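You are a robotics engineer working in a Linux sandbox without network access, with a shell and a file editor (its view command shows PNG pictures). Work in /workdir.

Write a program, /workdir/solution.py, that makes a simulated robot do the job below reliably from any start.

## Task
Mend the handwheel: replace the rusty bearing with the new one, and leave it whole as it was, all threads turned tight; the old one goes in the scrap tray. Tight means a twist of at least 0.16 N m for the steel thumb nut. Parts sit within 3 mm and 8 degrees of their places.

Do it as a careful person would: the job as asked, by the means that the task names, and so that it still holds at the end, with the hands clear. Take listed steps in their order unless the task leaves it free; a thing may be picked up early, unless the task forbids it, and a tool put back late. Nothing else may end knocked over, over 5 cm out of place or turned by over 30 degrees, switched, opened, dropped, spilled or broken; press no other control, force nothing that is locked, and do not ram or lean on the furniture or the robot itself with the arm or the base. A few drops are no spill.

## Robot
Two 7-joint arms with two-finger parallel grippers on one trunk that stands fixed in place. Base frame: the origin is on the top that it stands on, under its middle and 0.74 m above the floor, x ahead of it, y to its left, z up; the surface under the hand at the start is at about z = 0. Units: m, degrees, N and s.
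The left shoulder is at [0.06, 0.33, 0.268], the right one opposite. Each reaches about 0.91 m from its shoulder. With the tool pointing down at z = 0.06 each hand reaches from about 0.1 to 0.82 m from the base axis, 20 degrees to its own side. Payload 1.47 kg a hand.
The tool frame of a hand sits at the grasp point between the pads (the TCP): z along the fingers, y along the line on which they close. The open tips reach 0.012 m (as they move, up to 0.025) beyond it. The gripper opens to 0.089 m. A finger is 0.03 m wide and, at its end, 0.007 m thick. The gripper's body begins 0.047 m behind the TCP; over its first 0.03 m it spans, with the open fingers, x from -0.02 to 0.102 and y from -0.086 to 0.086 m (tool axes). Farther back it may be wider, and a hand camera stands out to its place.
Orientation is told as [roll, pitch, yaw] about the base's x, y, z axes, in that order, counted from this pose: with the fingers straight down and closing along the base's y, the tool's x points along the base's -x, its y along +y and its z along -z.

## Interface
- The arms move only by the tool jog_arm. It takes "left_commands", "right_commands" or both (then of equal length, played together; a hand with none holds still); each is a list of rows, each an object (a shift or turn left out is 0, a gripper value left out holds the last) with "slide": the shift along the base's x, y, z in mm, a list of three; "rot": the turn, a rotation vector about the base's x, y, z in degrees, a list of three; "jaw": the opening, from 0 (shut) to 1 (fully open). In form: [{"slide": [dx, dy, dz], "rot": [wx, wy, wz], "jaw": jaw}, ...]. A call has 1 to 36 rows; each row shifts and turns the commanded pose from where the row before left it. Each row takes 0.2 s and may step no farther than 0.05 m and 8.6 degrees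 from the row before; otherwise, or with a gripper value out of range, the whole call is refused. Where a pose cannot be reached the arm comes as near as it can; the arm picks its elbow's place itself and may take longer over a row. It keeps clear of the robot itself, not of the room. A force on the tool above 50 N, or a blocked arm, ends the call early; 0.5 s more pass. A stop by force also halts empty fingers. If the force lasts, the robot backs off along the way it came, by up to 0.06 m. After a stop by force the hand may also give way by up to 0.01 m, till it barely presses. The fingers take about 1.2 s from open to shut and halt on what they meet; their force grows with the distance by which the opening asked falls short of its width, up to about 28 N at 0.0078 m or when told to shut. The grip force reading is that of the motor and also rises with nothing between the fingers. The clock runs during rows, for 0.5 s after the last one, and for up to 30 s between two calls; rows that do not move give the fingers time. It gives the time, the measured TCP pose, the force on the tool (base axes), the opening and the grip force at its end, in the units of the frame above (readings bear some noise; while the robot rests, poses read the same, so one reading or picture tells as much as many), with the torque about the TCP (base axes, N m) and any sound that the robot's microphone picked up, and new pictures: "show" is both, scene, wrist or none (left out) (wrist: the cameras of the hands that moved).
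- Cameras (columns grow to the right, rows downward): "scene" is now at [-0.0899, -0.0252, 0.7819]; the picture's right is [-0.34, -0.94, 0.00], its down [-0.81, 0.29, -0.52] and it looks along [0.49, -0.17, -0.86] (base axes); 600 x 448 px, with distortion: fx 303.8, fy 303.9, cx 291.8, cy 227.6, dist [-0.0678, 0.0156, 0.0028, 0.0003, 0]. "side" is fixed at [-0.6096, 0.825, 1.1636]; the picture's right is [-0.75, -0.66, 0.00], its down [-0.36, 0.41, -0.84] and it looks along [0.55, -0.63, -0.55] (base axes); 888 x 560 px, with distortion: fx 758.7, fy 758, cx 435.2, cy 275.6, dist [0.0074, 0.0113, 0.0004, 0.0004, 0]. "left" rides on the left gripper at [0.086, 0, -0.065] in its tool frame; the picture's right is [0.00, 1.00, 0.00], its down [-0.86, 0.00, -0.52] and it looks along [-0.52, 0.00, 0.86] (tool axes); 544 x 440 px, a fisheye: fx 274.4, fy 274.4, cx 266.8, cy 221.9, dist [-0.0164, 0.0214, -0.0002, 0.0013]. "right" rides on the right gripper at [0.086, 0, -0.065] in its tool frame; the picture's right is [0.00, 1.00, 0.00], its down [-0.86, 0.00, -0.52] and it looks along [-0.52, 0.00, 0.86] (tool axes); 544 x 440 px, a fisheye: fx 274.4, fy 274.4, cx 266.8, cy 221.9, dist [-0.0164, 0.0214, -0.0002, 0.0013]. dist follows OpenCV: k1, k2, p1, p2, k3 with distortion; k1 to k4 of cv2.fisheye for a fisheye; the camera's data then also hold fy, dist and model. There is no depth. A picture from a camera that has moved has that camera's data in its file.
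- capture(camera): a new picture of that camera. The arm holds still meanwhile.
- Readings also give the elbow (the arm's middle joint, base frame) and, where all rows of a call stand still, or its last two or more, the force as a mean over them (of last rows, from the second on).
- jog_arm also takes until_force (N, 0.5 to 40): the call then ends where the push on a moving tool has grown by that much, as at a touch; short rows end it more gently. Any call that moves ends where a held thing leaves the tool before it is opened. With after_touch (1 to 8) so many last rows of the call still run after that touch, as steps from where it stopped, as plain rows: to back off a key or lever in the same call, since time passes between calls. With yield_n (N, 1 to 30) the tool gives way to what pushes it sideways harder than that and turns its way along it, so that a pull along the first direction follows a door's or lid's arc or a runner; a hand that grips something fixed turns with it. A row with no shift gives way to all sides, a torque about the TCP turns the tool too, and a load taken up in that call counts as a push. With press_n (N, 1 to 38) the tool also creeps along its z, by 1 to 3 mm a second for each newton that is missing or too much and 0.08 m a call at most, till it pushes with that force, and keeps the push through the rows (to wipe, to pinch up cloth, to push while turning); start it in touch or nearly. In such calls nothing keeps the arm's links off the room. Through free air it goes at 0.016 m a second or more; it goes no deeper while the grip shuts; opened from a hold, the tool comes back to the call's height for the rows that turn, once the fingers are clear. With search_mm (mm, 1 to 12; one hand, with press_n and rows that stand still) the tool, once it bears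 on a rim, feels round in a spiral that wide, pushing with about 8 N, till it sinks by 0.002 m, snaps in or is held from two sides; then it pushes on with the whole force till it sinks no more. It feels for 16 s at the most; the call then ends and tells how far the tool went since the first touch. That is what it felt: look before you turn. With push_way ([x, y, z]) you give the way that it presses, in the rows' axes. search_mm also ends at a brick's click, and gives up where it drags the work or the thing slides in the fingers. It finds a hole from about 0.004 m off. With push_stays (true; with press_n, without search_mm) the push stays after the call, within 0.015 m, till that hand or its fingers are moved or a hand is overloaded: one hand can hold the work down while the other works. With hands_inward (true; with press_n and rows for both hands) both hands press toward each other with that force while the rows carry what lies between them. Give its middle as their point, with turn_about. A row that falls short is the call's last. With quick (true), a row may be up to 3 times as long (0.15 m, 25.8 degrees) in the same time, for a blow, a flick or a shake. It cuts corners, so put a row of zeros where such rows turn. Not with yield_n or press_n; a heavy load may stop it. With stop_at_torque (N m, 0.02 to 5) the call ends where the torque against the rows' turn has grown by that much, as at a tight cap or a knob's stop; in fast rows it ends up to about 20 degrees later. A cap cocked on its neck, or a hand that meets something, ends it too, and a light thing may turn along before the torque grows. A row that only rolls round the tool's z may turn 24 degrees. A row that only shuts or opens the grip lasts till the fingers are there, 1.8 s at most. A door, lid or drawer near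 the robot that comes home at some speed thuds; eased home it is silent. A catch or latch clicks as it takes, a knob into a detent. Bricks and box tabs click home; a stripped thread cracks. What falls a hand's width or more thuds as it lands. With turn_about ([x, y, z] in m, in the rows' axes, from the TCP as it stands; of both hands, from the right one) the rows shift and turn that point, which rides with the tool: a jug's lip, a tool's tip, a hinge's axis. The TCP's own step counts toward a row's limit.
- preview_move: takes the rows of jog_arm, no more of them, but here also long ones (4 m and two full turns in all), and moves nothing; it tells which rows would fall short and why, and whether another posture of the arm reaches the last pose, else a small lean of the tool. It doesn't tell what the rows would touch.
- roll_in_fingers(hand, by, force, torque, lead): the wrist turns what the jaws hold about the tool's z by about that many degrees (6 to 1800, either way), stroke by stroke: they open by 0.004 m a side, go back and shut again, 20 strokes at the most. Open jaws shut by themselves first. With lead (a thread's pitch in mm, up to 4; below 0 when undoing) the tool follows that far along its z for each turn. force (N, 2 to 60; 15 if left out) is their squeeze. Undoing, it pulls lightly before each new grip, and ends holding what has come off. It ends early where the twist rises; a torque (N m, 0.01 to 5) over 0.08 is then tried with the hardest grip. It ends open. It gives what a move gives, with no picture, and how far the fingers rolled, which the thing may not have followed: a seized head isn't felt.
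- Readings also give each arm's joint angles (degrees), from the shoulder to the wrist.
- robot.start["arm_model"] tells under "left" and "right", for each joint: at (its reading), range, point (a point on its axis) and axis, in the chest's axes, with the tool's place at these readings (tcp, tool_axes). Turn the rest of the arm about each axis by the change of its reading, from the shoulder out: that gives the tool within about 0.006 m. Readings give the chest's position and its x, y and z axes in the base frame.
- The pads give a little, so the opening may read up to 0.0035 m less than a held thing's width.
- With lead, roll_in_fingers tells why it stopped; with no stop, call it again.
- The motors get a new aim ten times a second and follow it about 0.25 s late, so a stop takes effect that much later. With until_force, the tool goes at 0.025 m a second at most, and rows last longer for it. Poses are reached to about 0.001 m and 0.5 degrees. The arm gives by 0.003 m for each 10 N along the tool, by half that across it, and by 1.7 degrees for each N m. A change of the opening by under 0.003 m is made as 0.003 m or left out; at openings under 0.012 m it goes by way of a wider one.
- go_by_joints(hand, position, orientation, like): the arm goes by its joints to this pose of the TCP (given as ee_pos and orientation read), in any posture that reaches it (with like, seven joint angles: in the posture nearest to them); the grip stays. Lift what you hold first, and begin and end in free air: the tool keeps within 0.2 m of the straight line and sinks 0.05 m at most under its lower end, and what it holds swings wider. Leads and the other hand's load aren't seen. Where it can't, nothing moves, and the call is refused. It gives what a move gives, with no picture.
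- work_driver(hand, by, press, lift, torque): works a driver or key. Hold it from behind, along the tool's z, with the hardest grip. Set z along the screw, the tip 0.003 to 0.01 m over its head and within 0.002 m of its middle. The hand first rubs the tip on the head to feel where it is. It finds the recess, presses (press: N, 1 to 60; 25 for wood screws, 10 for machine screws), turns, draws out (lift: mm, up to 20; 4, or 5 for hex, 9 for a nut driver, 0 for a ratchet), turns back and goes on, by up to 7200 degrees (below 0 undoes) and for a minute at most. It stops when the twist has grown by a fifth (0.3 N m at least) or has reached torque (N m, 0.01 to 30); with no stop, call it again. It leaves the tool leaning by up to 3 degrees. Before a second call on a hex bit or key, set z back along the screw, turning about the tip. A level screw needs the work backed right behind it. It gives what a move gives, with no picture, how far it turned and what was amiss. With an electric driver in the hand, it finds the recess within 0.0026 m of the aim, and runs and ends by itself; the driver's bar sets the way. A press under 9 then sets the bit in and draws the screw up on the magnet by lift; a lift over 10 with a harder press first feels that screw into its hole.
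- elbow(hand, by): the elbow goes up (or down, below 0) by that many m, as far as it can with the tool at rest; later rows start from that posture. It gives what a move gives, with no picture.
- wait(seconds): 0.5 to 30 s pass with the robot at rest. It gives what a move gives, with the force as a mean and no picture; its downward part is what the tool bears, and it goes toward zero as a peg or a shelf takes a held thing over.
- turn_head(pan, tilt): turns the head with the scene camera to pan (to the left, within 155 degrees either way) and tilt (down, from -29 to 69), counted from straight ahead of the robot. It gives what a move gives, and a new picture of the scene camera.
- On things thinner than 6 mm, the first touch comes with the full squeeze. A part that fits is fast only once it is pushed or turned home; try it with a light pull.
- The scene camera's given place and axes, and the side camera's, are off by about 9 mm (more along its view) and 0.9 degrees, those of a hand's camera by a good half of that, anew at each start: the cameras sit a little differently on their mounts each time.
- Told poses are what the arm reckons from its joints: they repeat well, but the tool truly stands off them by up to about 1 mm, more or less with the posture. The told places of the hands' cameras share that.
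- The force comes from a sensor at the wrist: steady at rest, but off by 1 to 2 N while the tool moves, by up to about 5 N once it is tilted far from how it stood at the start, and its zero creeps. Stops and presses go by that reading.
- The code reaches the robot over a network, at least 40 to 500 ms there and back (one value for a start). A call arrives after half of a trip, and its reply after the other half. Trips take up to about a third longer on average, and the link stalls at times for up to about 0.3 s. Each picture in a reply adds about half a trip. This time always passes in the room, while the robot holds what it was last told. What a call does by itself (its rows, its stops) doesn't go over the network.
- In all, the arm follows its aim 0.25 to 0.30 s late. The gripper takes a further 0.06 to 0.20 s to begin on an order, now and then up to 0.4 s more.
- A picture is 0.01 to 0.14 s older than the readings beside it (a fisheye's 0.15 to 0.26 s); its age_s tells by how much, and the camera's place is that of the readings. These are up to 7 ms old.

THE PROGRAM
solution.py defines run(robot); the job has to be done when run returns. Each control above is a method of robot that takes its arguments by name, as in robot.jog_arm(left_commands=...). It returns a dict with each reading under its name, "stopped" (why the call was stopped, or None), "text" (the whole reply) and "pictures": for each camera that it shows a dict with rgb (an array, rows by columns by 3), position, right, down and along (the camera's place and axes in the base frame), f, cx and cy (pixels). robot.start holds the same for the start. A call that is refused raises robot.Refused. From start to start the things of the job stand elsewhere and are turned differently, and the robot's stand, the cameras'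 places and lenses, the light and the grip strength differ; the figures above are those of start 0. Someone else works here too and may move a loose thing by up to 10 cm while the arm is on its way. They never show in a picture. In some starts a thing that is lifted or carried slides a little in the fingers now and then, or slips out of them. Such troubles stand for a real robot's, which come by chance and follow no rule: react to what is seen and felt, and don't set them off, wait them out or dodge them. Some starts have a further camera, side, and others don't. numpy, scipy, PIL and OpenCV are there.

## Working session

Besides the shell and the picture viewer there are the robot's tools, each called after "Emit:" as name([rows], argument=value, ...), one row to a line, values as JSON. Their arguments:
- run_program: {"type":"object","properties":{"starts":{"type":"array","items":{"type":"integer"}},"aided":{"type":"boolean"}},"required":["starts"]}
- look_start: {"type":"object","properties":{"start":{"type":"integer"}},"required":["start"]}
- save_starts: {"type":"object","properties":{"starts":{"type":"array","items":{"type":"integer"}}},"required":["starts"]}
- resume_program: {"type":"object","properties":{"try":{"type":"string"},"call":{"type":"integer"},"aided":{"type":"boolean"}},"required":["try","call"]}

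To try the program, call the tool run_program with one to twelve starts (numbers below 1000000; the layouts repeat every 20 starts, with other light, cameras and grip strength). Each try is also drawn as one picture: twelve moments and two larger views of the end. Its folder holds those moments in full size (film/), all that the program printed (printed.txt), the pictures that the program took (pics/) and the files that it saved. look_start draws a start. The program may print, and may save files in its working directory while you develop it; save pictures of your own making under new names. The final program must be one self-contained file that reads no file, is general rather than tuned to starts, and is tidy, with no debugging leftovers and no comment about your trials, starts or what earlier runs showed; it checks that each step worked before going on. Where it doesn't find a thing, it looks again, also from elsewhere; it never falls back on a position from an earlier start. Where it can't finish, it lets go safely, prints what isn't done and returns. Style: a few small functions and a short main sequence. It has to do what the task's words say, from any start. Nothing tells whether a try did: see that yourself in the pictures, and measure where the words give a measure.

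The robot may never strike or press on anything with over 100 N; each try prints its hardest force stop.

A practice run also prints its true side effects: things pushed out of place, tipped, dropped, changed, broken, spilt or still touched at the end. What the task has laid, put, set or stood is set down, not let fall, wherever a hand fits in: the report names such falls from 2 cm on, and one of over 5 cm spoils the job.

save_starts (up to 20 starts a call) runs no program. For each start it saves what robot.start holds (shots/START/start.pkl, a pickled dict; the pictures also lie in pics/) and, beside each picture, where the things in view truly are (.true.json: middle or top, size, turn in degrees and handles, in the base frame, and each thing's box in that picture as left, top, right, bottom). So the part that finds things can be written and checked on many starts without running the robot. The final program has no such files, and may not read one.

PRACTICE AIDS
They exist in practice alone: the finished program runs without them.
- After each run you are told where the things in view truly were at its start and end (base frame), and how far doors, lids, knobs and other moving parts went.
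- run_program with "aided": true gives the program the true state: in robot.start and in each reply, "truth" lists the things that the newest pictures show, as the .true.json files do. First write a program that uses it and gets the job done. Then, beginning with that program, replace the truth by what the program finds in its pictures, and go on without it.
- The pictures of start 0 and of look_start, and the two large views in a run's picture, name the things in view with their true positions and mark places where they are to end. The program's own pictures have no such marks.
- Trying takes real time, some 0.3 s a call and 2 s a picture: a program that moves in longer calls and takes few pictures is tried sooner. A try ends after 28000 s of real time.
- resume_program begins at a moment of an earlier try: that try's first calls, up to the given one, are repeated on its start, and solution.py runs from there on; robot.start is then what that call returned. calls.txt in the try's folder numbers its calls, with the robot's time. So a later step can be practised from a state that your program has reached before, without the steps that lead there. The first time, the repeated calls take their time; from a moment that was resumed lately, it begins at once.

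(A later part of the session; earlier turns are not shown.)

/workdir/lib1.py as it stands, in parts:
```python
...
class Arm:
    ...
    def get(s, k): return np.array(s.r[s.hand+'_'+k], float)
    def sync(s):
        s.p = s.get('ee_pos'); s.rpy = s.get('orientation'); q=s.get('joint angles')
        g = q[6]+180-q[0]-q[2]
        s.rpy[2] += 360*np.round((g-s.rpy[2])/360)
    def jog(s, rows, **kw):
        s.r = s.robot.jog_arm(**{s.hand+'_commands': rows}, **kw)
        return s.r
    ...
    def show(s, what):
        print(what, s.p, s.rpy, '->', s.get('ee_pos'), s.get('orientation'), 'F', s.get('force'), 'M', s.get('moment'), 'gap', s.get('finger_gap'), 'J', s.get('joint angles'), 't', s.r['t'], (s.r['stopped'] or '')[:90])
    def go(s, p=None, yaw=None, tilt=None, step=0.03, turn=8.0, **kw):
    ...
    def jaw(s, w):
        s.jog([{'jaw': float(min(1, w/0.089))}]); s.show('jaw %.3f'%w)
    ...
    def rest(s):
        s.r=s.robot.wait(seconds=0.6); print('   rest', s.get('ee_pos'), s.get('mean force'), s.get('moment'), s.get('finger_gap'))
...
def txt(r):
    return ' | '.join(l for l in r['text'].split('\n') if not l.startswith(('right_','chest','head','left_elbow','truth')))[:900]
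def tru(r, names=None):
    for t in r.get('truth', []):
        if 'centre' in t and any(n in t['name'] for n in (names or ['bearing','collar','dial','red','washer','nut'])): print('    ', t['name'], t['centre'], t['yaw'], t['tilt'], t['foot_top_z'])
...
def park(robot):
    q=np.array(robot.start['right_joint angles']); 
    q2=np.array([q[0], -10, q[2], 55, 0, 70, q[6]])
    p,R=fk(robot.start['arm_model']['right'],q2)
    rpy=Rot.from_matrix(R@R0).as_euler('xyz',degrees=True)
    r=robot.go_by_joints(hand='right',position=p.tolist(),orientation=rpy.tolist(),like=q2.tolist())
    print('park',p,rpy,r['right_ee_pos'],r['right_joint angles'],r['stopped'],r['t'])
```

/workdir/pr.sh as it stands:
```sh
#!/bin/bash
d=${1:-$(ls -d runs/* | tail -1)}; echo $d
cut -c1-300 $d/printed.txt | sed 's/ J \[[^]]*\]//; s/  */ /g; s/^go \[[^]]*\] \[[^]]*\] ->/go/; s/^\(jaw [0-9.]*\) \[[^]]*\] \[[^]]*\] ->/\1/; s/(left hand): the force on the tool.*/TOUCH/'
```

```bash
cd /workdir && cat > body.py <<'EOF'
def T(L,name):
    r=L.robot.capture(camera='left'); tru(r,[name])
    t=[t for t in r['truth'] if name in t['name'] and 'centre' in t]
    return t[0] if t else None
def rel(L,p,yaw=None,lean=0,**kw):
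    L.sync(); L.go(p,yaw,(0,lean),**kw)
def down(L,dz,f=4,step=0.003,**kw):
    n=min(36,int(np.ceil(dz/step))); L.jog([{'slide':[0,0,-dz*1000/n]}]*n,until_force=f,**kw); L.sync(); L.show('down')
def roll(L,deg,step=23,pre=[],**kw):
    n=int(np.ceil(abs(deg)/step)); L.jog(pre+[{'rot':[0,0,deg/n]}]*n,**kw); L.sync(); L.show('roll')
def snap(L,log):
    r=L.robot.capture(camera='left'); log.append((L.r|{'pictures':None},r['pictures']['left'],r['truth']))
def run(robot):
    L = Arm(robot, 'left'); log=[]
    S=np.array([*[t for t in robot.start['truth'] if t['name']=='red handwheel'][0]['centre'][:2],0])
    park(robot)
    sc=robot.capture(camera='scene')
    az=lambda p: np.degrees(np.arctan2(0.33-p[1],p[0]-0.06))
    y0=180-az(S)
    for dy in (0.08,-0.16):
        p=S+[0.10,dy,0.34]; rel(L,p,90-az(p),28); snap(L,log)
    for a,z,r in ((-135,0.3,0),(-45,0.3,0),(45,0.3,0),(135,0.3,0),(135,0.195,0),(45,0.195,0.02),(-45,0.195,0),(-135,0.195,0.02)):
        y=np.radians(y0+a); rel(L,S+[r*np.cos(y),r*np.sin(y),z],y0+a); snap(L,log)
    rel(L,S+[0,0,0.2],y0-90,28); snap(L,log)
    pickle.dump((log,sc['pictures']['scene'],S),open('log.pkl','wb'))
    L.jaw(0.046); rel(L,S+[0,0,0.18],y0-150); down(L,0.021)
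    for k in range(12):
        L.jaw(0); roll(L,299,pre=[{'slide':[0,0,1.2]}])
        L.jog([{'slide':[0,0,2]},{},{},{}]); L.show('pull'); print('   pull',L.get('mean force')); T(L,'nut')
        if L.get('mean force')[2]>-3: break
        L.jog([{'slide':[0,0,-2.16]}]); L.jaw(0.044); roll(L,-299)
    rel(L,S+[0,0,0.2],y0+150); T(L,'nut')
    z=L.get('ee_pos')[2]
    rel(L,S+[0.001,0,0.178],y0+150); T(L,'nut'); down(L,0.025,f=3,step=0.002); T(L,'nut')
    for k in range(12):
        roll(L,-299,press_n=4,stop_at_torque=0.1) if k==0 else roll(L,-299,pre=[{'slide':[0,0,-1.04]}],stop_at_torque=0.1)
        st=L.r['stopped']; print(txt(L.r)[-400:]); L.rest(); T(L,'nut')
        if st: break
        if k<2:
            L.jog([{'slide':[0,0,2]},{},{},{}]); print('   pull',L.get('ee_pos'),L.get('mean force')); T(L,'nut'); L.jog([{'slide':[0,0,-2]}])
        L.jaw(0.044); T(L,'nut'); roll(L,299); L.jaw(0)
    L.jaw(0.044); rel(L,L.get('ee_pos'),y0+60); L.jaw(0); L.rest()
    for k in range(30):
        roll(L,-3); L.rest()
        if abs(L.get('moment')[2])>0.27: break
    T(L,'nut'); L.jaw(0.046); L.rest(); T(L,'nut'); rel(L,S+[0,0,0.25])
EOF
cat lib1.py body.py > solution.py
```

```text
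(no output)
```

Emit:
run_program(starts=[0,3,12,5], aided=true)

```text
start 0: the program crashed; ended at 6 s after 5 calls; force stops 0; side effects: none; picture: runs/010_start0/film.png
truly, at the start (base frame, m): new bearing middle [0.209, -0.346, 0.007], turned 44.0 degrees; graduated dial middle [0.282, -0.13, 0.086], turned -90.0 degrees; red handwheel middle [0.282, -0.13, 0.13], turned -90.0 degrees; brass washer middle [0.282, -0.13, 0.125], turned -90.0 degrees; steel thumb nut middle [0.282, -0.13, 0.136], turned -90.0 degrees; rusty bearing middle [0.282, -0.13, 0.057], turned -90.0 degrees; scrap tray top [0.452, -0.32, 0.004], turned 90.0 degrees; scrap tray middle [0.452, -0.32, 0.012], turned -90.0 degrees; handwheel leaflet middle [0.617, -0.058, 0.133], turned -91.0 degrees
truly, at the end (base frame, m): new bearing middle [0.209, -0.346, 0.007], turned 44.0 degrees; graduated dial middle [0.282, -0.13, 0.086], turned -90.0 degrees; red handwheel middle [0.282, -0.13, 0.13], turned -90.0 degrees; brass washer middle [0.282, -0.13, 0.125], turned -90.0 degrees; steel thumb nut middle [0.282, -0.13, 0.136], turned -90.0 degrees; rusty bearing middle [0.282, -0.13, 0.057], turned -90.0 degrees; scrap tray top [0.452, -0.32, 0.004], turned 90.0 degrees; scrap tray middle [0.452, -0.32, 0.012], turned -90.0 degrees; handwheel leaflet middle [0.617, -0.058, 0.133], turned -91.0 degrees
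park [ 0.4814 -0.5201  0.8123] [-51.0873 -44.8179  26.955 ] [0.4811, -0.52, 0.812] [-63.9, -10.5, 32.9, 55.6, 1.0, 69.6, 147.5] None 2.1
go [ 0.382 -0.05   0.34 ] [ 0.     28.     40.2769] -> [ 0.3828 -0.05    0.3398] [ 0.4 28.  40.5] F [-0.1 -0.1 -0.4] M [-0.03 -0.01  0.  ] gap 0.0888 J [  34.5    6.9    2.5   93.4   26.9   87.1 -105.7] t 4.2 
go [ 0.382 -0.29   0.34 ] [ 0.     28.     27.4453] -> [ 0.3815 -0.2329  0.3392] [-0.5 27.7 30.1] F [-0.2  0.2  0.4] M [-0.06 -0.04  0.03] gap 0.0888 J [ 46.9  54.4  11.9  21.2  18.8 106.5 -90.6] t 6.4 
Traceback (most recent call last):
  File "solution.py", line 89, in run
    p=S+[0.10,dy,0.34]; rel(L,p,90-az(p),28); snap(L,log)
                        ~~~^^^^^^^^^^^^^^^^^
  File "solution.py", line 74, in rel
    L.sync(); L.go(p,yaw,(0,lean),**kw)
              ~~~~^^^^^^^^^^^^^^^^^^^^^
  File "solution.py", line 47, in go
    elif np.linalg.norm(s.get('ee_pos')-s.p)>0.006 and not kw: raise RuntimeError(s.r['text'])
                                                               ^^^^^^^^^^^^^^^^^^^^^^^^^^^^^^^
RuntimeError: t: 6.4
left_ee_pos: [0.3815, -0.2329, 0.3392]
left_orientation: [-0.5, 27.7, 30.1]
left_force: [-0.2, 0.2, 0.4]
left_moment: [-0.06, -0.04, 0.03]
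left_finger_gap: 0.0888
left_gripper_force: 0.0
left_joint angles: [46.9, 54.4, 11.9, 21.2, 18.8, 106.5, -90.6]
left_elbow: [0.2348, 0.1271, 0.3971]
left hand out of reach, approached as far as the arm can: row 7 (row 7: the arm is stretched; short by 0.004 m and 0.0 degrees)
right_ee_pos: [0.4813, -0.5203, 0.8121]
right_orientation: [-51.3, -45.0, 27.2]
right_force: [-0.3, 0.3, 0.0]
right_moment: [-0.03, -0.01, -0.01]
right_finger_gap: 0.0888
right_gripper_force: 0.0
right_joint angles: [-63.8, -10.5, 32.8, 55.8, 1.0, 69.4, 147.5]
right_elbow: [0.0811, -0.3079, 0.5641]
left joints allow a turn about the tool's z of: [90.0, -270.0]
chest position: [0.0001, -0.0001, 0.2681]
chest axes: [[1.0, 0.0, 0.0], [0.0, 1.0, 0.0], [0.0, 0.0, 1.0]]
head pan, tilt: [-19.7, 58.9]

start 3: the program ran to its end; ended at 293 s after 155 calls; force stops 0; side effects: none; picture: runs/010_start3/film.png
truly, at the start (base frame, m): new bearing middle [0.267, 0.02, 0.007], turned -111.0 degrees; graduated dial middle [0.232, 0.12, 0.086], turned -90.0 degrees; red handwheel middle [0.232, 0.12, 0.13], turned -90.0 degrees; brass washer middle [0.232, 0.12, 0.125], turned -90.0 degrees; steel thumb nut middle [0.232, 0.12, 0.136], turned -90.0 degrees; rusty bearing middle [0.232, 0.12, 0.057], turned -90.0 degrees; scrap tray top [0.171, -0.125, 0.004], turned -2.0 degrees; handwheel leaflet middle [0.473, 0.061, 0.133], turned -95.0 degrees; scrap tray middle [0.171, -0.125, 0.012], turned 178.0 degrees
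truly, at the end (base frame, m): new bearing middle [0.267, 0.02, 0.007], turned -111.0 degrees; graduated dial middle [0.232, 0.12, 0.086], turned -90.0 degrees; red handwheel middle [0.232, 0.12, 0.13], turned -90.0 degrees; brass washer middle [0.232, 0.12, 0.125], turned -90.0 degrees; steel thumb nut middle [0.232, 0.12, 0.136], turned 151.0 degrees; scrap tray top [0.171, -0.125, 0.004], turned -2.0 degrees; handwheel leaflet middle [0.473, 0.061, 0.133], turned -95.0 degrees; scrap tray middle [0.171, -0.125, 0.012], turned 178.0 degrees; short spacer middle [0.282, 0.495, 0.012], turned -90.0 degrees
-0.5 -52.8  48.1 157.8  39.5  69.  116.5] t 272.5 
roll [0.2316 0.1196 0.1593] [ -0.2   0.1 228.3] -> [0.2316 0.1196 0.1593] [  -0.2    0.1 -131.7] F [-1.4  1.6  1.6] M [-0.01 -0.16 -0.25] gap 0.0308 J [ 10.3 -45.5  39.3 158.8  30.4  63.1  73.5] t 274.4 stopped in row 5 (left hand): the torque grew by the amount asked; the commanded pose is n
ft_orientation: [-0.2, 0.1, -131.7] | left_force: [-1.4, 1.6, 1.6] | left_moment: [-0.01, -0.16, -0.25] | left_finger_gap: 0.0308 | left_gripper_force: 28.3 | left_joint angles: [10.3, -45.5, 39.3, 158.8, 30.4, 63.1, 73.5] | left joints allow a turn about the tool's z of: [330.0, -130.0] | stopped in row 5 (left hand): the torque grew by the amount asked; the commanded pose is now the measured one
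   rest [0.2316 0.1196 0.1593] [-0.66  0.87  0.72] [ 0.02 -0.12 -0.2 ] 0.0308
     steel thumb nut [0.232, 0.12, 0.136] 153.0 0 [0.128, 0.145]
jaw 0.044 [0.2316 0.1196 0.1593] [ -0.2   0.1 228.3] -> [0.2316 0.1196 0.1593] [  -0.2    0.  -131.6] F [-0.7  0.   0.3] M [ 0.01 -0.12  0.02] gap 0.0445 J [ 10.3 -45.5  39.3 158.8  30.4  63.1  73.6] t 277.9 
go [0.2316 0.1196 0.1593] [  0.       0.     189.3191] -> [0.2316 0.1198 0.1591] [  -0.2   -0.1 -170.7] F [-0.4  0.1  0.1] M [ 0.   -0.08  0.02] gap 0.0445 J [ 18.7 -41.6  31.6 159.5  23.6  60.   40.4] t 279.8 
jaw 0.000 [0.2316 0.1196 0.1593] [  0.       0.     189.3191] -> [0.2315 0.12   0.1592] [  -0.3    0.  -170.6] F [-0.3  1.5  0.6] M [ 0.07 -0.05  0.01] gap 0.0316 J [ 18.7 -41.6  31.7 159.5  23.6  60.1  40.5] t 281.6 
   rest [0.2315 0.12   0.1592] [-0.42  1.7   0.51] [ 0.08 -0.02  0.01] 0.0316
roll [0.2315 0.12   0.1592] [ -0.3  -0.1 187.1] -> [0.2315 0.12   0.1592] [  -0.3   -0.1 -172.9] F [-1.1  3.1  1.7] M [ 0.07 -0.05  0.31] gap 0.0316 J [ 19.1 -41.4  31.2 159.5  23.2  59.9  38.5] t 284.3 
   rest [0.2316 0.12   0.1591] [-0.92  3.81  1.46] [-0.02 -0.05  0.29] 0.0316
     steel thumb nut [0.232, 0.12, 0.136] 151.0 0 [0.128, 0.145]
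jaw 0.046 [0.2315 0.12   0.1592] [ -0.3  -0.1 187.1] -> [0.2316 0.12   0.1591] [  -0.1   -0.1 -172.9] F [-0.1  0.   0.5] M [ 0.01 -0.04  0.02] gap 0.046 J [ 19.2 -41.5  31.1 159.6  23.3  59.9  38.4] t 288.4 
   rest [0.2315 0.1201 0.1591] [-0.19 -0.06  0.41] [ 0.01 -0.03  0.02] 0.046
     steel thumb nut [0.232, 0.12, 0.136] 151.0 0 [0.128, 0.145]
go [0.232 0.12  0.25 ] [  0.    0.  187.1] -> [0.232  0.1198 0.2502] [   0.1    0.  -173.4] F [-0.4 -0.1  0. ] M [ 0.02 -0.08  0.01] gap 0.046 J [ 18.3 -46.5  25.1 147.7  18.5  76.6  38.4] t 292.4

start 12: the program ran to its end; ended at 287 s after 155 calls; force stops 0; side effects: none; picture: runs/010_start12/film.png
truly, at the start (base frame, m): new bearing middle [0.037, -0.175, 0.007], turned -126.0 degrees; graduated dial middle [0.132, 0.02, 0.086], turned -90.0 degrees; red handwheel middle [0.132, 0.02, 0.13], turned -90.0 degrees; brass washer middle [0.132, 0.02, 0.125], turned -90.0 degrees; steel thumb nut middle [0.132, 0.02, 0.136], turned -90.0 degrees; rusty bearing middle [0.132, 0.02, 0.057], turned -90.0 degrees; scrap tray top [0.302, -0.17, 0.004], turned 90.0 degrees; handwheel leaflet middle [0.474, 0.006, 0.133], turned -87.0 degrees; scrap tray middle [0.302, -0.17, 0.012], turned -90.0 degrees
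truly, at the end (base frame, m): new bearing middle [0.037, -0.175, 0.007], turned -126.0 degrees; graduated dial middle [0.132, 0.02, 0.086], turned -90.0 degrees; red handwheel middle [0.132, 0.02, 0.13], turned -90.0 degrees; brass washer middle [0.132, 0.02, 0.125], turned -90.0 degrees; steel thumb nut middle [0.132, 0.02, 0.136], turned 154.0 degrees; rusty bearing middle [0.132, 0.02, 0.057], turned -90.0 degrees; scrap tray top [0.302, -0.17, 0.004], turned 90.0 degrees; scrap tray middle [0.302, -0.17, 0.012], turned -90.0 degrees; handwheel leaflet middle [0.474, 0.006, 0.133], turned -87.0 degrees; short spacer middle [0.182, 0.395, 0.012], turned -90.0 degrees
0.01  0.1   0.02] gap 0.0313 J [ -1.1 -69.9  64.8 147.3  58.4  85.9 101.4] t 266.9 
roll [0.133  0.0205 0.1582] [ -0.1   0.  202.5] -> [0.133  0.0205 0.1582] [  -0.1    0.  -157.5] F [1.6 1.3 0. ] M [ 0.   -0.06 -0.21] gap 0.0308 J [  4.1 -60.6  63.5 148.3  52.9  77.7  55.4] t 268.8 stopped in row 5 (left hand): the torque grew by the amount asked; the commanded pose is n
| left_orientation: [-0.1, 0.0, -157.5] | left_force: [1.6, 1.3, 0.0] | left_moment: [0.0, -0.06, -0.21] | left_finger_gap: 0.0308 | left_gripper_force: 27.8 | left_joint angles: [4.1, -60.6, 63.5, 148.3, 52.9, 77.7, 55.4] | left joints allow a turn about the tool's z of: [270.0, -130.0] | stopped in row 5 (left hand): the torque grew by the amount asked; the commanded pose is now the measured one
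   rest [0.133  0.0205 0.1583] [2.26 1.37 0.14] [ 0.02 -0.05 -0.18] 0.0308
     steel thumb nut [0.132, 0.02, 0.136] 157.0 0 [0.128, 0.145]
jaw 0.044 [0.133  0.0205 0.1582] [ -0.1   0.  202.5] -> [0.132  0.0205 0.1579] [  -0.2    0.1 -157.4] F [ 0.  -0.1  0. ] M [0.01 0.   0.03] gap 0.0444 J [  4.2 -60.6  63.5 148.2  52.8  77.8  55.7] t 272.5 
go [0.132  0.0205 0.1579] [  0.       0.     163.0756] -> [0.1323 0.0205 0.1574] [ -0.2  -0.1 163.2] F [0.2 0.1 0.2] M [-0.01  0.03  0.02] gap 0.0444 J [  9.2 -53.   61.3 149.1  47.5  71.5  20.8] t 274.4 
jaw 0.000 [0.132  0.0205 0.1579] [  0.       0.     163.0756] -> [0.1322 0.02   0.1576] [ -0.2  -0.1 163.4] F [0.  0.  0.5] M [-0.05  0.04  0.03] gap 0.0316 J [  9.1 -53.   61.4 149.   47.5  71.5  21. ] t 276.2 
   rest [0.1322 0.02   0.1576] [-0.13 -0.25  0.49] [-0.05  0.02  0.03] 0.0316
roll [0.1322 0.02   0.1576] [ -0.2  -0.1 160.9] -> [0.1322 0.02   0.1576] [ -0.2  -0.1 160.9] F [-0.2 -0.7  0.5] M [-0.02 -0.02  0.29] gap 0.0316 J [  9.5 -52.4  61.1 149.1  47.1  71.1  18.9] t 278.8 
   rest [0.1322 0.02   0.1576] [-0.17 -0.27  0.46] [-0.02  0.01  0.29] 0.0316
     steel thumb nut [0.132, 0.02, 0.136] 154.0 0 [0.128, 0.145]
jaw 0.046 [0.1322 0.02   0.1576] [ -0.2  -0.1 160.9] -> [0.1322 0.0201 0.1575] [ -0.2  -0.1 160.3] F [0.  0.2 0.5] M [-0.02  0.    0.03] gap 0.0461 J [  9.6 -52.3  61.1 149.1  47.   71.   18.4] t 282.5 
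   rest [0.1322 0.02   0.1576] [-0.06  0.12  0.26] [-0.01  0.02  0.02] 0.0461
     steel thumb nut [0.132, 0.02, 0.136] 154.0 0 [0.128, 0.145]
go [0.132 0.02  0.25 ] [  0.    0.  160.3] -> [0.1323 0.0203 0.2502] [  0.2   0.2 160.3] F [0.1 0.5 0. ] M [-0.06  0.02  0.03] gap 0.0461 J [ 10.2 -54.2  49.  139.   38.   84.5  20.4] t 286.4

start 5: the program ran to its end; ended at 248 s after 169 calls; force stops 0; side effects: none; picture: runs/010_start5/film.png
truly, at the start (base frame, m): new bearing middle [0.297, -0.096, 0.007], turned 38.0 degrees; graduated dial middle [0.232, -0.03, 0.086], turned -90.0 degrees; red handwheel middle [0.232, -0.03, 0.13], turned -90.0 degrees; brass washer middle [0.232, -0.03, 0.125], turned -90.0 degrees; steel thumb nut middle [0.232, -0.03, 0.136], turned -90.0 degrees; scrap tray top [0.402, -0.22, 0.004], turned 90.0 degrees; handwheel leaflet middle [0.573, -0.137, 0.133], turned -91.0 degrees; scrap tray middle [0.402, -0.22, 0.012], turned -90.0 degrees
truly, at the end (base frame, m): new bearing middle [0.297, -0.096, 0.007], turned 38.0 degrees; graduated dial middle [0.232, -0.03, 0.086], turned -90.0 degrees; red handwheel middle [0.232, -0.03, 0.13], turned -90.0 degrees; brass washer middle [0.232, -0.03, 0.125], turned -90.0 degrees; steel thumb nut middle [0.232, -0.03, 0.136], turned 142.0 degrees; rusty bearing middle [0.232, -0.03, 0.057], turned -90.0 degrees; scrap tray top [0.402, -0.22, 0.004], turned 90.0 degrees; scrap tray middle [0.402, -0.22, 0.012], turned -90.0 degrees; handwheel leaflet middle [0.573, -0.137, 0.133], turned -91.0 degrees; short spacer middle [0.282, 0.345, 0.012], turned -90.0 degrees
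M [ 0.   -0.03  0.15] gap 0.0312 J [ 21.9 -10.8  41.8 137.9   9.   50.8  47.3] t 230.1 
   rest [ 0.2319 -0.0295  0.1579] [-0.04 -0.03 -0.2 ] [ 0.01 -0.04  0.15] 0.0312
roll [ 0.2319 -0.0295  0.1579] [ -0.3   0.  166.8] -> [ 0.2319 -0.0295  0.1579] [ -0.3   0.  166.8] F [-0.2 -0.1  0. ] M [ 0.01 -0.05  0.18] gap 0.0312 J [ 22.3 -10.7  41.4 137.9   8.9  50.7  44.3] t 232.2 
   rest [ 0.2319 -0.0295  0.1579] [-0.17 -0.22  0.09] [ 0.04 -0.05  0.16] 0.0312
roll [ 0.2319 -0.0295  0.1579] [ -0.3   0.  163.9] -> [ 0.2319 -0.0295  0.1579] [ -0.3   0.  163.9] F [-0.5 -0.2  0.2] M [ 0.01 -0.04  0.23] gap 0.0312 J [ 22.6 -10.7  41.1 137.9   8.8  50.7  41.5] t 234.2 
   rest [ 0.2319 -0.0295  0.1579] [-0.31 -0.26  0.09] [ 0.02 -0.04  0.21] 0.0312
roll [ 0.2319 -0.0294  0.1578] [ -0.2   0.1 161. ] -> [ 0.2319 -0.0294  0.1578] [ -0.2   0.1 161. ] F [0.  1.7 0.5] M [ 0.25 -0.09  0.26] gap 0.0312 J [ 23.  -10.7  40.7 138.    8.8  50.6  38.6] t 236.2 
   rest [ 0.2319 -0.0294  0.1578] [0.2  2.33 0.55] [ 0.27 -0.12  0.25] 0.0312
roll [ 0.2319 -0.0294  0.1578] [ -0.3   0.1 158.2] -> [ 0.2319 -0.0294  0.1578] [ -0.3   0.1 158.2] F [0.3 2.5 0.3] M [ 0.24 -0.08  0.26] gap 0.0312 J [ 23.3 -10.7  40.5 138.    8.6  50.6  36. ] t 238.3 
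   rest [ 0.2318 -0.0294  0.1578] [0.28 2.7  0.56] [ 0.22 -0.1   0.23] 0.0312
roll [ 0.2318 -0.0294  0.1578] [ -0.3   0.2 154.8] -> [ 0.2318 -0.0294  0.1578] [ -0.3   0.2 154.8] F [0.2 3.2 0.6] M [ 0.19 -0.16  0.29] gap 0.0312 J [ 23.7 -10.7  40.1 138.1   8.4  50.5  32.8] t 240.3 
   rest [ 0.2318 -0.0294  0.1578] [0.28 3.22 0.6 ] [ 0.16 -0.17  0.25] 0.0312
roll [ 0.2319 -0.0293  0.1578] [ -0.3   0.2 152.1] -> [ 0.2319 -0.0293  0.1578] [ -0.3   0.2 152.1] F [0.4 2.9 0.7] M [ 0.23 -0.15  0.28] gap 0.0316 J [ 24.  -10.7  39.8 138.1   8.4  50.5  30.1] t 242.4 
   rest [ 0.2318 -0.0293  0.1578] [0.35 3.17 0.69] [ 0.21 -0.15  0.31] 0.0316
     steel thumb nut [0.232, -0.03, 0.136] 142.0 0 [0.128, 0.145]
jaw 0.046 [ 0.2319 -0.0293  0.1578] [ -0.3   0.2 152.1] -> [ 0.2317 -0.0301  0.1582] [ -0.2  -0.3 151.5] F [-0.3 -0.1  0.1] M [ 0.01 -0.05  0.  ] gap 0.0456 J [ 24.  -10.3  39.7 137.7   8.5  50.9  29.4] t 244.8 
   rest [ 0.2318 -0.03    0.1582] [-0.26 -0.04 -0.06] [-0.01 -0.04  0.  ] 0.0456
     steel thumb nut [0.232, -0.03, 0.136] 142.0 0 [0.128, 0.145]
go [ 0.232 -0.03   0.25 ] [  0.    0.  151.5] -> [ 0.2323 -0.0297  0.2508] [  0.1   0.3 151.5] F [-0.1  0.2 -0.1] M [-0.03 -0.02 -0.01] gap 0.0456 J [ 24.9 -18.3  35.6 128.3  11.4  66.8  26.2] t 247.5
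```

```bash
cd /workdir && ls -la --time-style=full-iso runs/ runs/*_start3
```

```text
runs/:
total 56
drwxr-xr-x 14 agent agent 4096 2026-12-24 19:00:28.566235670 +0000 .
drwxr-xr-x  7 agent agent 4096 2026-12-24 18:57:34.010243509 +0000 ..
drwxr-xr-x  4 agent agent 4096 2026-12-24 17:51:44.730420867 +0000 002_start0
drwxr-xr-x  4 agent agent 4096 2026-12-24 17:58:05.998403745 +0000 003_start16
drwxr-xr-x  4 agent agent 4096 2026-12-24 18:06:36.426380822 +0000 004_start16
drwxr-xr-x  4 agent agent 4096 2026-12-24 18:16:35.358353925 +0000 005_start16
drwxr-xr-x  4 agent agent 4096 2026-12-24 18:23:25.166335521 +0000 006_start16
drwxr-xr-x  4 agent agent 4096 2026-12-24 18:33:09.670309271 +0000 007_start16
drwxr-xr-x  4 agent agent 4096 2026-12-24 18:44:59.878277377 +0000 008_start16
drwxr-xr-x  4 agent agent 4096 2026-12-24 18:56:42.706245813 +0000 009_start16
drwxr-xr-x  4 agent agent 4096 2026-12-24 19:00:50.918234666 +0000 010_start0
drwxr-xr-x  4 agent agent 4096 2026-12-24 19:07:35.762216485 +0000 010_start12
drwxr-xr-x  4 agent agent 4096 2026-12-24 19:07:39.338216325 +0000 010_start3
drwxr-xr-x  4 agent agent 4096 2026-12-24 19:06:31.246219383 +0000 010_start5

runs/010_start3:
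total 9776
drwxr-xr-x  4 agent agent    4096 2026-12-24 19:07:39.338216325 +0000 .
drwxr-xr-x 14 agent agent    4096 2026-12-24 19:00:28.566235670 +0000 ..
-rw-r--r--  1 agent agent    2908 1970-01-01 00:00:00.000000000 +0000 calls.txt
drwxr-xr-x  2 agent agent    4096 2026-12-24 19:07:39.294216327 +0000 film
-rw-r--r--  1 agent agent 1184502 1970-01-01 00:00:00.000000000 +0000 film.png
-rw-r--r--  1 agent agent 8762433 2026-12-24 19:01:31.366232850 +0000 log.pkl
drwxr-xr-x  2 agent agent    4096 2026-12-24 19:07:14.958470261 +0000 pics
-rw-r--r--  1 agent agent   24714 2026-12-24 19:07:16.542217348 +0000 printed.txt
-rw-r--r--  1 agent agent    6351 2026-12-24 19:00:26.215234113 +0000 solution.py
```

```bash
cd /workdir && for s in 3 5; do ./pr.sh runs/010_start$s | sed 's/\[[^]]*\] \[[^]]*\] ->//; s/^.*| left joints allow/  allow/' | cut -c1-170 | awk '/^go.*0\.3/ {next} {print}' | sed -n '1,400p' | grep -v "^jaw 0.044" > v/l$s.txt; done; sed -n 1,200p v/l5.txt
```

```text
runs/010_start5
park [ 0.4307 -0.0682 0.8193] [ 56.4222 -38.1706 -25.6304] [0.4307, -0.0674, 0.8194] [62.7, -9.4, -23.4, 54.2, 0.6, 70.5, -137.9] None 2.2
go [ 0.2318 -0.029 0.2996] [ 0. 0.1 -19.8] F [ 0.1 0.1 -0.1] M [-0.02 0.03 0. ] gap 0.0888 t 9.0 
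go [ 0.2318 -0.0296 0.1948] [ -0.1 0. -109.3] F [-0.2 0.2 0. ] M [-0.03 -0.02 0. ] gap 0.0888 t 20.2 
go [ 0.2131 -0.0235 0.1946] [ 0.2 0.1 160.2] F [-0.4 -0.1 -0.5] M [ 0.02 -0.06 0. ] gap 0.0888 t 23.5 
go [ 0.2324 -0.0298 0.1951] [ 0. -0.1 70.5] F [-0.1 -0.2 -0.2] M [ 0.03 -0.02 0. ] gap 0.0888 t 26.7 
go [ 0.2497 -0.0373 0.1949] [ 0. 0. -19.4] F [0.1 0.1 0. ] M [-0.02 0.01 0. ] gap 0.0888 t 29.9 
jaw 0.046 [ 0.2323 -0.0298 0.1998] [-0.2 28. 25.8] F [ 0.2 0.2 -0.1] M [-0.05 0. -0.02] gap 0.0464 t 33.7 
go [ 0.2318 -0.0302 0.18 ] [ 0.4 -0.1 -34.6] F [0.1 0.1 0. ] M [-0.03 0.01 0.01] gap 0.0464 t 36.2 
down  [ 0.2323 -0.0302 0.1587] [ 0.4 0. -34.5] F [-0.1 0.2 -0.3] M [-0.02 -0.03 -0.01] gap 0.0464 t 38.2 
jaw 0.000 [ 0.2327 -0.0297 0.1589] [ 0.5 0. -34.5] F [1.1 2.1 0.6] M [ 0.03 -0.08 -0.01] gap 0.032 t 39.7 
roll  [ 0.2324 -0.0295 0.1593] [ 0.3 0. -95.5] F [ 0.2 0.5 -3. ] M [ 0.01 -0.09 -0.04] gap 0.032 t 43.1 
pull  [ 0.2324 -0.0295 0.1593] [ 0.4 0. -95.6] F [ 2.2 -2.3 -8.5] M [-0.08 -0.08 -0.01] gap 0.032 t 44.6 
 pull [ 2.14 -2.3 -8.4 ]
 steel thumb nut [0.232, -0.03, 0.137] -151.0 0 [0.129, 0.146]
roll  [ 0.2322 -0.0305 0.1594] [ 0.1 0.1 -34.6] F [-0.2 -0.3 -0.2] M [ 0.03 -0.02 0. ] gap 0.044 t 50.1 
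jaw 0.000 [ 0.2326 -0.0296 0.1595] [ 0.2 0.1 -34.5] F [0.9 2. 0.6] M [ 0.06 -0.09 0.01] gap 0.032 t 51.5 
roll  [ 0.2325 -0.0295 0.1603] [ 0.2 0. -95.2] F [ 0.8 2.9 -1.6] M [-0.02 -0.06 -0.02] gap 0.032 t 55.0 
pull  [ 0.2325 -0.0295 0.1603] [ 0.3 0.1 -95.2] F [ 2.3 0.6 -7.3] M [-0.04 -0.09 0.02] gap 0.032 t 56.4 
 pull [ 2.26 0.88 -6.54]
 steel thumb nut [0.232, -0.03, 0.138] 148.0 0 [0.13, 0.147]
roll  [ 0.2321 -0.0298 0.1607] [ 0.2 0. -34.6] F [-0.2 0.3 -0.5] M [-0.05 -0.03 0. ] gap 0.044 t 62.4 
jaw 0.000 [ 0.2324 -0.0294 0.1608] [ 0.2 0. -34.4] F [1.1 1.9 0. ] M [ 0.01 -0.04 0.01] gap 0.032 t 63.8 
roll  [ 0.2324 -0.0292 0.1617] [ 0.3 0.1 -95.3] F [0.9 3.5 0.3] M [ 0.04 0.02 -0.02] gap 0.032 t 67.2 
pull  [ 0.2323 -0.0292 0.1617] [ 0.3 0.1 -95.2] F [ 2. 1.4 -5. ] M [ 0.02 -0.04 0.02] gap 0.032 t 68.7 
 pull [ 2.04 1.32 -4.85]
 steel thumb nut [0.232, -0.03, 0.139] 88.0 0 [0.131, 0.148]
roll  [ 0.2325 -0.0306 0.1616] [ 0.2 -0.3 -34.7] F [-0.2 -0.4 -0.5] M [ 0.03 -0.02 0.01] gap 0.044 t 74.2 
jaw 0.000 [ 0.2324 -0.0294 0.1619] [ 0.1 0.2 -34.5] F [1.2 1.9 0.1] M [ 0.08 -0.04 0. ] gap 0.032 t 75.7 
roll  [ 0.2325 -0.0294 0.1628] [ 0.1 0.1 -95.8] F [0.5 3.9 1.3] M [ 0.05 0.04 -0.02] gap 0.032 t 79.1 
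pull  [ 0.2325 -0.0294 0.1628] [ 0.2 0.1 -95.8] F [ 2.1 1.4 -4.3] M [ 0.01 -0.02 -0.01] gap 0.032 t 80.6 
 pull [ 2.17 1.31 -4.4 ]
 steel thumb nut [0.232, -0.03, 0.14] 26.0 0 [0.132, 0.149]
roll  [ 0.2326 -0.03 0.1625] [ 0. 0. -34.6] F [ 0.1 0.2 -0.1] M [-0.05 0. 0. ] gap 0.044 t 86.1 
jaw 0.000 [ 0.2325 -0.0295 0.1634] [ 0.1 0.1 -34.4] F [0.7 1.6 0.2] M [-0.01 -0.02 0. ] gap 0.032 t 87.5 
roll  [ 0.2324 -0.0294 0.1643] [ 0.1 0.1 -95.7] F [0.1 3.2 1. ] M [ 0.02 0.02 -0.03] gap 0.032 t 91.0 
pull  [ 0.2324 -0.0294 0.1643] [ 0.2 0.1 -95.7] F [ 1.9 2. -4.8] M [ 0. -0.02 -0.02] gap 0.032 t 92.5 
 pull [ 1.83 1.87 -4.7 ]
 steel thumb nut [0.232, -0.03, 0.141] -35.0 0 [0.133, 0.15]
roll  [ 0.2323 -0.0299 0.1639] [ 0.3 -0.1 -34.8] F [-0.1 0. -0.2] M [-0.01 -0.03 -0.01] gap 0.044 t 98.5 
jaw 0.000 [ 0.2325 -0.0296 0.164 ] [ 0.4 -0.1 -34.7] F [1.1 2.3 0.1] M [ 0. -0.06 0.02] gap 0.032 t 99.7 
roll  [ 0.2323 -0.0295 0.1648] [ 0.4 -0.2 -95.5] F [ 0.2 1.5 -0.1] M [-0.03 0. -0.04] gap 0.032 t 103.3 
pull  [ 0.2323 -0.0294 0.1648] [ 0.4 -0.2 -95.6] F [ 0.9 -1.3 -6.6] M [-0.04 -0.05 0.01] gap 0.032 t 104.7 
 pull [ 1.24 -1.45 -6.2 ]
 steel thumb nut [0.232, -0.03, 0.142] -96.0 0 [0.134, 0.151]
roll  [ 0.2323 -0.0299 0.1652] [ 0.1 -0.1 -34.6] F [ 0. 0. -0.2] M [-0.01 0.01 0. ] gap 0.044 t 110.2 
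jaw 0.000 [ 0.2326 -0.0295 0.1652] [ 0.2 0. -34.4] F [1.2 1.7 0.3] M [0.01 0.01 0. ] gap 0.032 t 111.7 
roll  [ 0.2322 -0.0296 0.1661] [ 0.2 0. -95.5] F [0.2 0.8 0. ] M [-0.01 -0.03 -0.03] gap 0.032 t 115.1 
pull  [ 0.2322 -0.0296 0.1661] [ 0.2 0. -95.6] F [ 1. -1.6 -6.5] M [-0.03 -0.05 0.02] gap 0.032 t 116.6 
 pull [ 1.23 -1.72 -5.82]
 steel thumb nut [0.232, -0.03, 0.144] -157.0 0 [0.135, 0.152]
roll  [ 0.2324 -0.0298 0.1659] [ 0.3 -0.1 -34.8] F [ 0.1 0.1 -0.1] M [-0.02 0.01 0.01] gap 0.044 t 122.1 
jaw 0.000 [ 0.2324 -0.0296 0.1659] [ 0.3 -0.1 -34.7] F [0.6 1. 0.2] M [ 0.02 -0.02 0. ] gap 0.032 t 123.5 
roll  [ 0.2323 -0.0297 0.1666] [ 0.4 -0.1 -95.5] F [ 0.1 0. -1.3] M [-0.01 0.01 -0.01] gap 0.032 t 127.0 
pull  [ 0.2325 -0.03 0.1685] [ 0.3 -0.1 -95.7] F [ 0. 0. -1.1] M [-0.01 0. 0. ] gap 0.032 t 128.4 
 pull [-0.03 -0.04 -1.26]
 steel thumb nut [0.232, -0.03, 0.146] 142.0 0 [0.138, 0.155]
 steel thumb nut [0.231, -0.03, 0.179] 143.0 1 [0.17, 0.187]
go [ 0.2323 -0.0301 0.1779] [ 0.2 0.1 -94.7] F [ 0. 0.2 -0.7] M [-0.05 0. 0.01] gap 0.032 t 130.7 
 steel thumb nut [0.232, -0.03, 0.156] 143.0 0 [0.147, 0.164]
down  [ 0.2324 -0.0297 0.1661] [ 0.2 0.2 -94.6] F [0. 0.1 0. ] M [ 0.03 0.04 -0.01] gap 0.032 t 133.0 stopped in row 8 TOUCH
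 steel thumb nut [0.232, -0.03, 0.144] 143.0 0 [0.135, 0.152]
roll  [ 0.2327 -0.0297 0.1652] [ 0.2 0. -33.3] F [-2.8 1.8 2.6] M [0.02 0.02 0.02] gap 0.032 t 136.8 
  allow a turn ab
 rest [ 0.2327 -0.0297 0.1652] [-2.79 2.08 2.66] [0.01 0.03 0.02] 0.032
 steel thumb nut [0.232, -0.03, 0.143] -156.0 0 [0.134, 0.151]
 pull [ 0.2327 -0.0297 0.1653] [ 0.36 -0.61 -2.78]
 steel thumb nut [0.232, -0.03, 0.143] -156.0 0 [0.134, 0.151]
 steel thumb nut [0.232, -0.03, 0.143] -156.0 0 [0.134, 0.151]
roll  [ 0.2326 -0.0302 0.1647] [ 0.3 -0.2 -94.4] F [ 0.3 0. -0.2] M [-0.01 0.04 -0.01] gap 0.044 t 145.2 
jaw 0.000 [ 0.2323 -0.0301 0.1644] [ 0.2 -0.2 -94.6] F [-1.2 0.3 0. ] M [-0.03 0.08 -0.01] gap 0.032 t 146.7 
roll  [ 0.233 -0.03 0.1635] [ 0.2 -0.2 -33.5] F [-0.4 0.1 -0.2] M [-0.02 0.01 0.01] gap 0.032 t 150.6 
  allow a turn ab
 rest [ 0.2331 -0.03 0.1635] [-0.44 -0.28 -0.19] [-0.02 -0.01 -0.02] 0.032
 steel thumb nut [0.232, -0.03, 0.142] -95.0 0 [0.133, 0.15]
 pull [ 0.233 -0.0299 0.1635] [ 0.87 -2.17 -0.14]
 steel thumb nut [0.232, -0.03, 0.142] -95.0 0 [0.133, 0.15]
 steel thumb nut [0.232, -0.03, 0.142] -95.0 0 [0.133, 0.15]
roll  [ 0.2332 -0.0299 0.1633] [ 0.1 0. -94.3] F [ 0. 0.4 -0.1] M [-0.07 -0.01 0. ] gap 0.044 t 159.0 
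jaw 0.000 [ 0.2325 -0.0299 0.1632] [ 0. 0. -94.4] F [-2.5 0.4 0.5] M [-0.02 0.05 -0.03] gap 0.032 t 160.2 
roll  [ 0.2329 -0.0297 0.1623] [ 0.1 -0.1 -33.5] F [-1. -0.1 0. ] M [ 0.02 -0.08 -0.01] gap 0.032 t 164.9 
  allow a tur
 rest [ 0.2329 -0.0297 0.1623] [-0.6 -0.35 0.15] [-0.01 -0.04 -0.03] 0.032
 steel thumb nut [0.232, -0.03, 0.141] -34.0 0 [0.132, 0.149]
 steel thumb nut [0.232, -0.03, 0.141] -34.0 0 [0.132, 0.149]
roll  [ 0.2334 -0.0303 0.1626] [ 0.1 0. -94.3] F [-0.2 0.1 0. ] M [-0.03 -0.04 -0.01] gap 0.044 t 170.9 
jaw 0.000 [ 0.2325 -0.0301 0.1622] [ 0. 0. -94.5] F [-2.3 0.4 0.7] M [ 0. 0.08 -0.01] gap 0.032 t 172.3 
roll  [ 0.2331 -0.0299 0.1613] [ 0.1 -0.2 -33.7] F [-0.3 0.1 -0.1] M [-0.02 -0.02 0. ] gap 0.032 t 177.0 
  allow a turn
 rest [ 0.2331 -0.0298 0.1613] [-0.21 -0.14 -0.1 ] [-0.03 -0.01 -0.03] 0.032
 steel thumb nut [0.232, -0.03, 0.14] 27.0 0 [0.131, 0.148]
 steel thumb nut [0.232, -0.03, 0.14] 27.0 0 [0.131, 0.148]
roll  [ 0.2328 -0.0299 0.1619] [ 0.2 -0.1 -94.4] F [0. 0.1 0.1] M [-0.03 0. -0.01] gap 0.044 t 183.0 
jaw 0.000 [ 0.2327 -0.0295 0.1609] [ 0.1 0. -94.5] F [-2. 1.5 0.6] M [-0.02 0.04 -0.02] gap 0.032 t 184.2 
roll  [ 0.2328 -0.0296 0.16 ] [ 0.1 0. -33.6] F [-0.9 -0.2 0.1] M [ 0. -0.02 -0.01] gap 0.032 t 187.7 
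  allow a turn ab
 rest [ 0.2328 -0.0296 0.16 ] [-0.58 -0.22 -0.05] [-0.01 -0.01 -0.03] 0.032
 steel thumb nut [0.232, -0.03, 0.139] 88.0 0 [0.13, 0.147]
 steel thumb nut [0.232, -0.03, 0.139] 88.0 0 [0.13, 0.147]
roll  [ 0.2331 -0.0292 0.1608] [ 0.2 -0.2 -94.3] F [ 0.1 -0.1 -0.1] M [ 0.01 -0.01 -0.02] gap 0.044 t 193.7 
jaw 0.000 [ 0.2324 -0.0294 0.1608] [ 0.1 -0.2 -94.5] F [-1.9 0.1 0.2] M [ 0.03 0.05 -0.01] gap 0.032 t 195.1 
roll  [ 0.2326 -0.0296 0.1597] [ 0.2 0. -33.5] F [-4.1 0.8 1.3] M [-0.04 -0.05 0.03] gap 0.032 t 199.0 
  allow a turn 
 rest [ 0.2326 -0.0296 0.1597] [-4. 0.76 1.17] [-0.06 -0.03 0.02] 0.032
 steel thumb nut [0.232, -0.03, 0.138] 149.0 0 [0.129, 0.146]
 steel thumb nut [0.232, -0.03, 0.138] 149.0 0 [0.129, 0.146]
roll  [ 0.2333 -0.0302 0.159 ] [ 0.2 -0.1 -94.4] F [-0.1 -0.1 0.5] M [ 0. -0.02 -0.01] gap 0.044 t 205.0 
jaw 0.000 [ 0.2325 -0.0302 0.1587] [ 0. -0.1 -94.6] F [-2.8 0.7 0.8] M [-0.01 0.03 -0.01] gap 0.032 t 206.4 
roll  [ 0.233 -0.0298 0.158 ] [ 0.2 -0.2 -33.4] F [-0.8 0.2 0.1] M [-0.05 -0.02 0.02] gap 0.032 t 211.1 
  allow a turn a
 rest [ 0.2329 -0.0298 0.158 ] [-0.4 0.12 0.16] [-0.02 -0.03 0. ] 0.032
 steel thumb nut [0.232, -0.03, 0.136] -149.0 0 [0.128, 0.145]
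 steel thumb nut [0.232, -0.03, 0.136] -149.0 0 [0.128, 0.145]
roll  [ 0.2332 -0.0303 0.1582] [ 0. 0. -94.5] F [-0.1 0.2 -0.3] M [-0.04 -0.03 -0.01] gap 0.044 t 217.3 
jaw 0.000 [ 0.2327 -0.0304 0.1584] [ -0.1 0.1 -94.6] F [-2.8 0.3 0.6] M [ 0.01 0.02 -0.02] gap 0.0316 t 218.7 
roll  [ 0.233 -0.0294 0.1578] [ 0. 0. -150.] F [1.1 2.2 1.5] M [ 0.03 -0.04 -0.09] gap 0.0308 t 220.3 stopped in row 5 (left hand): the torque grew by the amount asked; t
  allow a turn about the tool's z of: [270.0, -120.0] | stopped i
 rest [ 0.233 -0.0294 0.1578] [1.51 2.49 0.59] [-0.01 -0.03 -0.1 ] 0.0308
 steel thumb nut [0.232, -0.03, 0.136] 165.0 0 [0.128, 0.145]
go [ 0.2318 -0.0301 0.1578] [ -0.2 0.1 175.3] F [-0.5 -0.1 -0.1] M [-0.01 -0.08 -0.02] gap 0.0444 t 224.6 
jaw 0.000 [ 0.2319 -0.0296 0.1579] [ -0.3 0. 175.4] F [-0.2 2.6 0.2] M [ 0.02 -0.07 0. ] gap 0.0312 t 226.0 
 rest [ 0.2319 -0.0296 0.1579] [-0.15 2.59 0.34] [ 0.05 -0.04 0.01] 0.0312
roll  [ 0.2319 -0.0296 0.1579] [ -0.3 0. 172.7] F [ 0.1 0.9 -0.3] M [-0.01 -0.01 0.1 ] gap 0.0312 t 228.1 
 rest [ 0.2319 -0.0296 0.1579] [-0.07 0.48 -0.29] [ 0. -0.02 0.08] 0.0312
roll  [ 0.2319 -0.0295 0.1579] [ -0.3 0. 169.9] F [ 0. 0.1 -0.1] M [ 0. -0.03 0.15] gap 0.0312 t 230.1 
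 rest [ 0.2319 -0.0295 0.1579] [-0.04 -0.03 -0.2 ] [ 0.01 -0.04 0.15] 0.0312
roll  [ 0.2319 -0.0295 0.1579] [ -0.3 0. 166.8] F [-0.2 -0.1 0. ] M [ 0.01 -0.05 0.18] gap 0.0312 t 232.2 
 rest [ 0.2319 -0.0295 0.1579] [-0.17 -0.22 0.09] [ 0.04 -0.05 0.16] 0.0312
roll  [ 0.2319 -0.0295 0.1579] [ -0.3 0. 163.9] F [-0.5 -0.2 0.2] M [ 0.01 -0.04 0.23] gap 0.0312 t 234.2 
 rest [ 0.2319 -0.0295 0.1579] [-0.31 -0.26 0.09] [ 0.02 -0.04 0.21] 0.0312
roll  [ 0.2319 -0.0294 0.1578] [ -0.2 0.1 161. ] F [0. 1.7 0.5] M [ 0.25 -0.09 0.26] gap 0.0312 t 236.2 
 rest [ 0.2319 -0.0294 0.1578] [0.2 2.33 0.55] [ 0.27 -0.12 0.25] 0.0312
roll  [ 0.2319 -0.0294 0.1578] [ -0.3 0.1 158.2] F [0.3 2.5 0.3] M [ 0.24 -0.08 0.26] gap 0.0312 t 238.3 
 rest [ 0.2318 -0.0294 0.1578] [0.28 2.7 0.56] [ 0.22 -0.1 0.23] 0.0312
roll  [ 0.2318 -0.0294 0.1578] [ -0.3 0.2 154.8] F [0.2 3.2 0.6] M [ 0.19 -0.16 0.29] gap 0.0312 t 240.3 
 rest [ 0.2318 -0.0294 0.1578] [0.28 3.22 0.6 ] [ 0.16 -0.17 0.25] 0.0312
roll  [ 0.2319 -0.0293 0.1578] [ -0.3 0.2 152.1] F [0.4 2.9 0.7] M [ 0.23 -0.15 0.28] gap 0.0316 t 242.4 
 rest [ 0.2318 -0.0293 0.1578] [0.35 3.17 0.69] [ 0.21 -0.15 0.31] 0.0316
 steel thumb nut [0.232, -0.03, 0.136] 142.0 0 [0.128, 0.145]
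jaw 0.046 [ 0.2317 -0.0301 0.1582] [ -0.2 -0.3 151.5] F [-0.3 -0.1 0.1] M [ 0.01 -0.05 0. ] gap 0.0456 t 244.8 
 rest [ 0.2318 -0.03 0.1582] [-0.26 -0.04 -0.06] [-0.01 -0.04 0. ] 0.0456
 steel thumb nut [0.232, -0.03, 0.136] 142.0 0 [0.128, 0.145]
```

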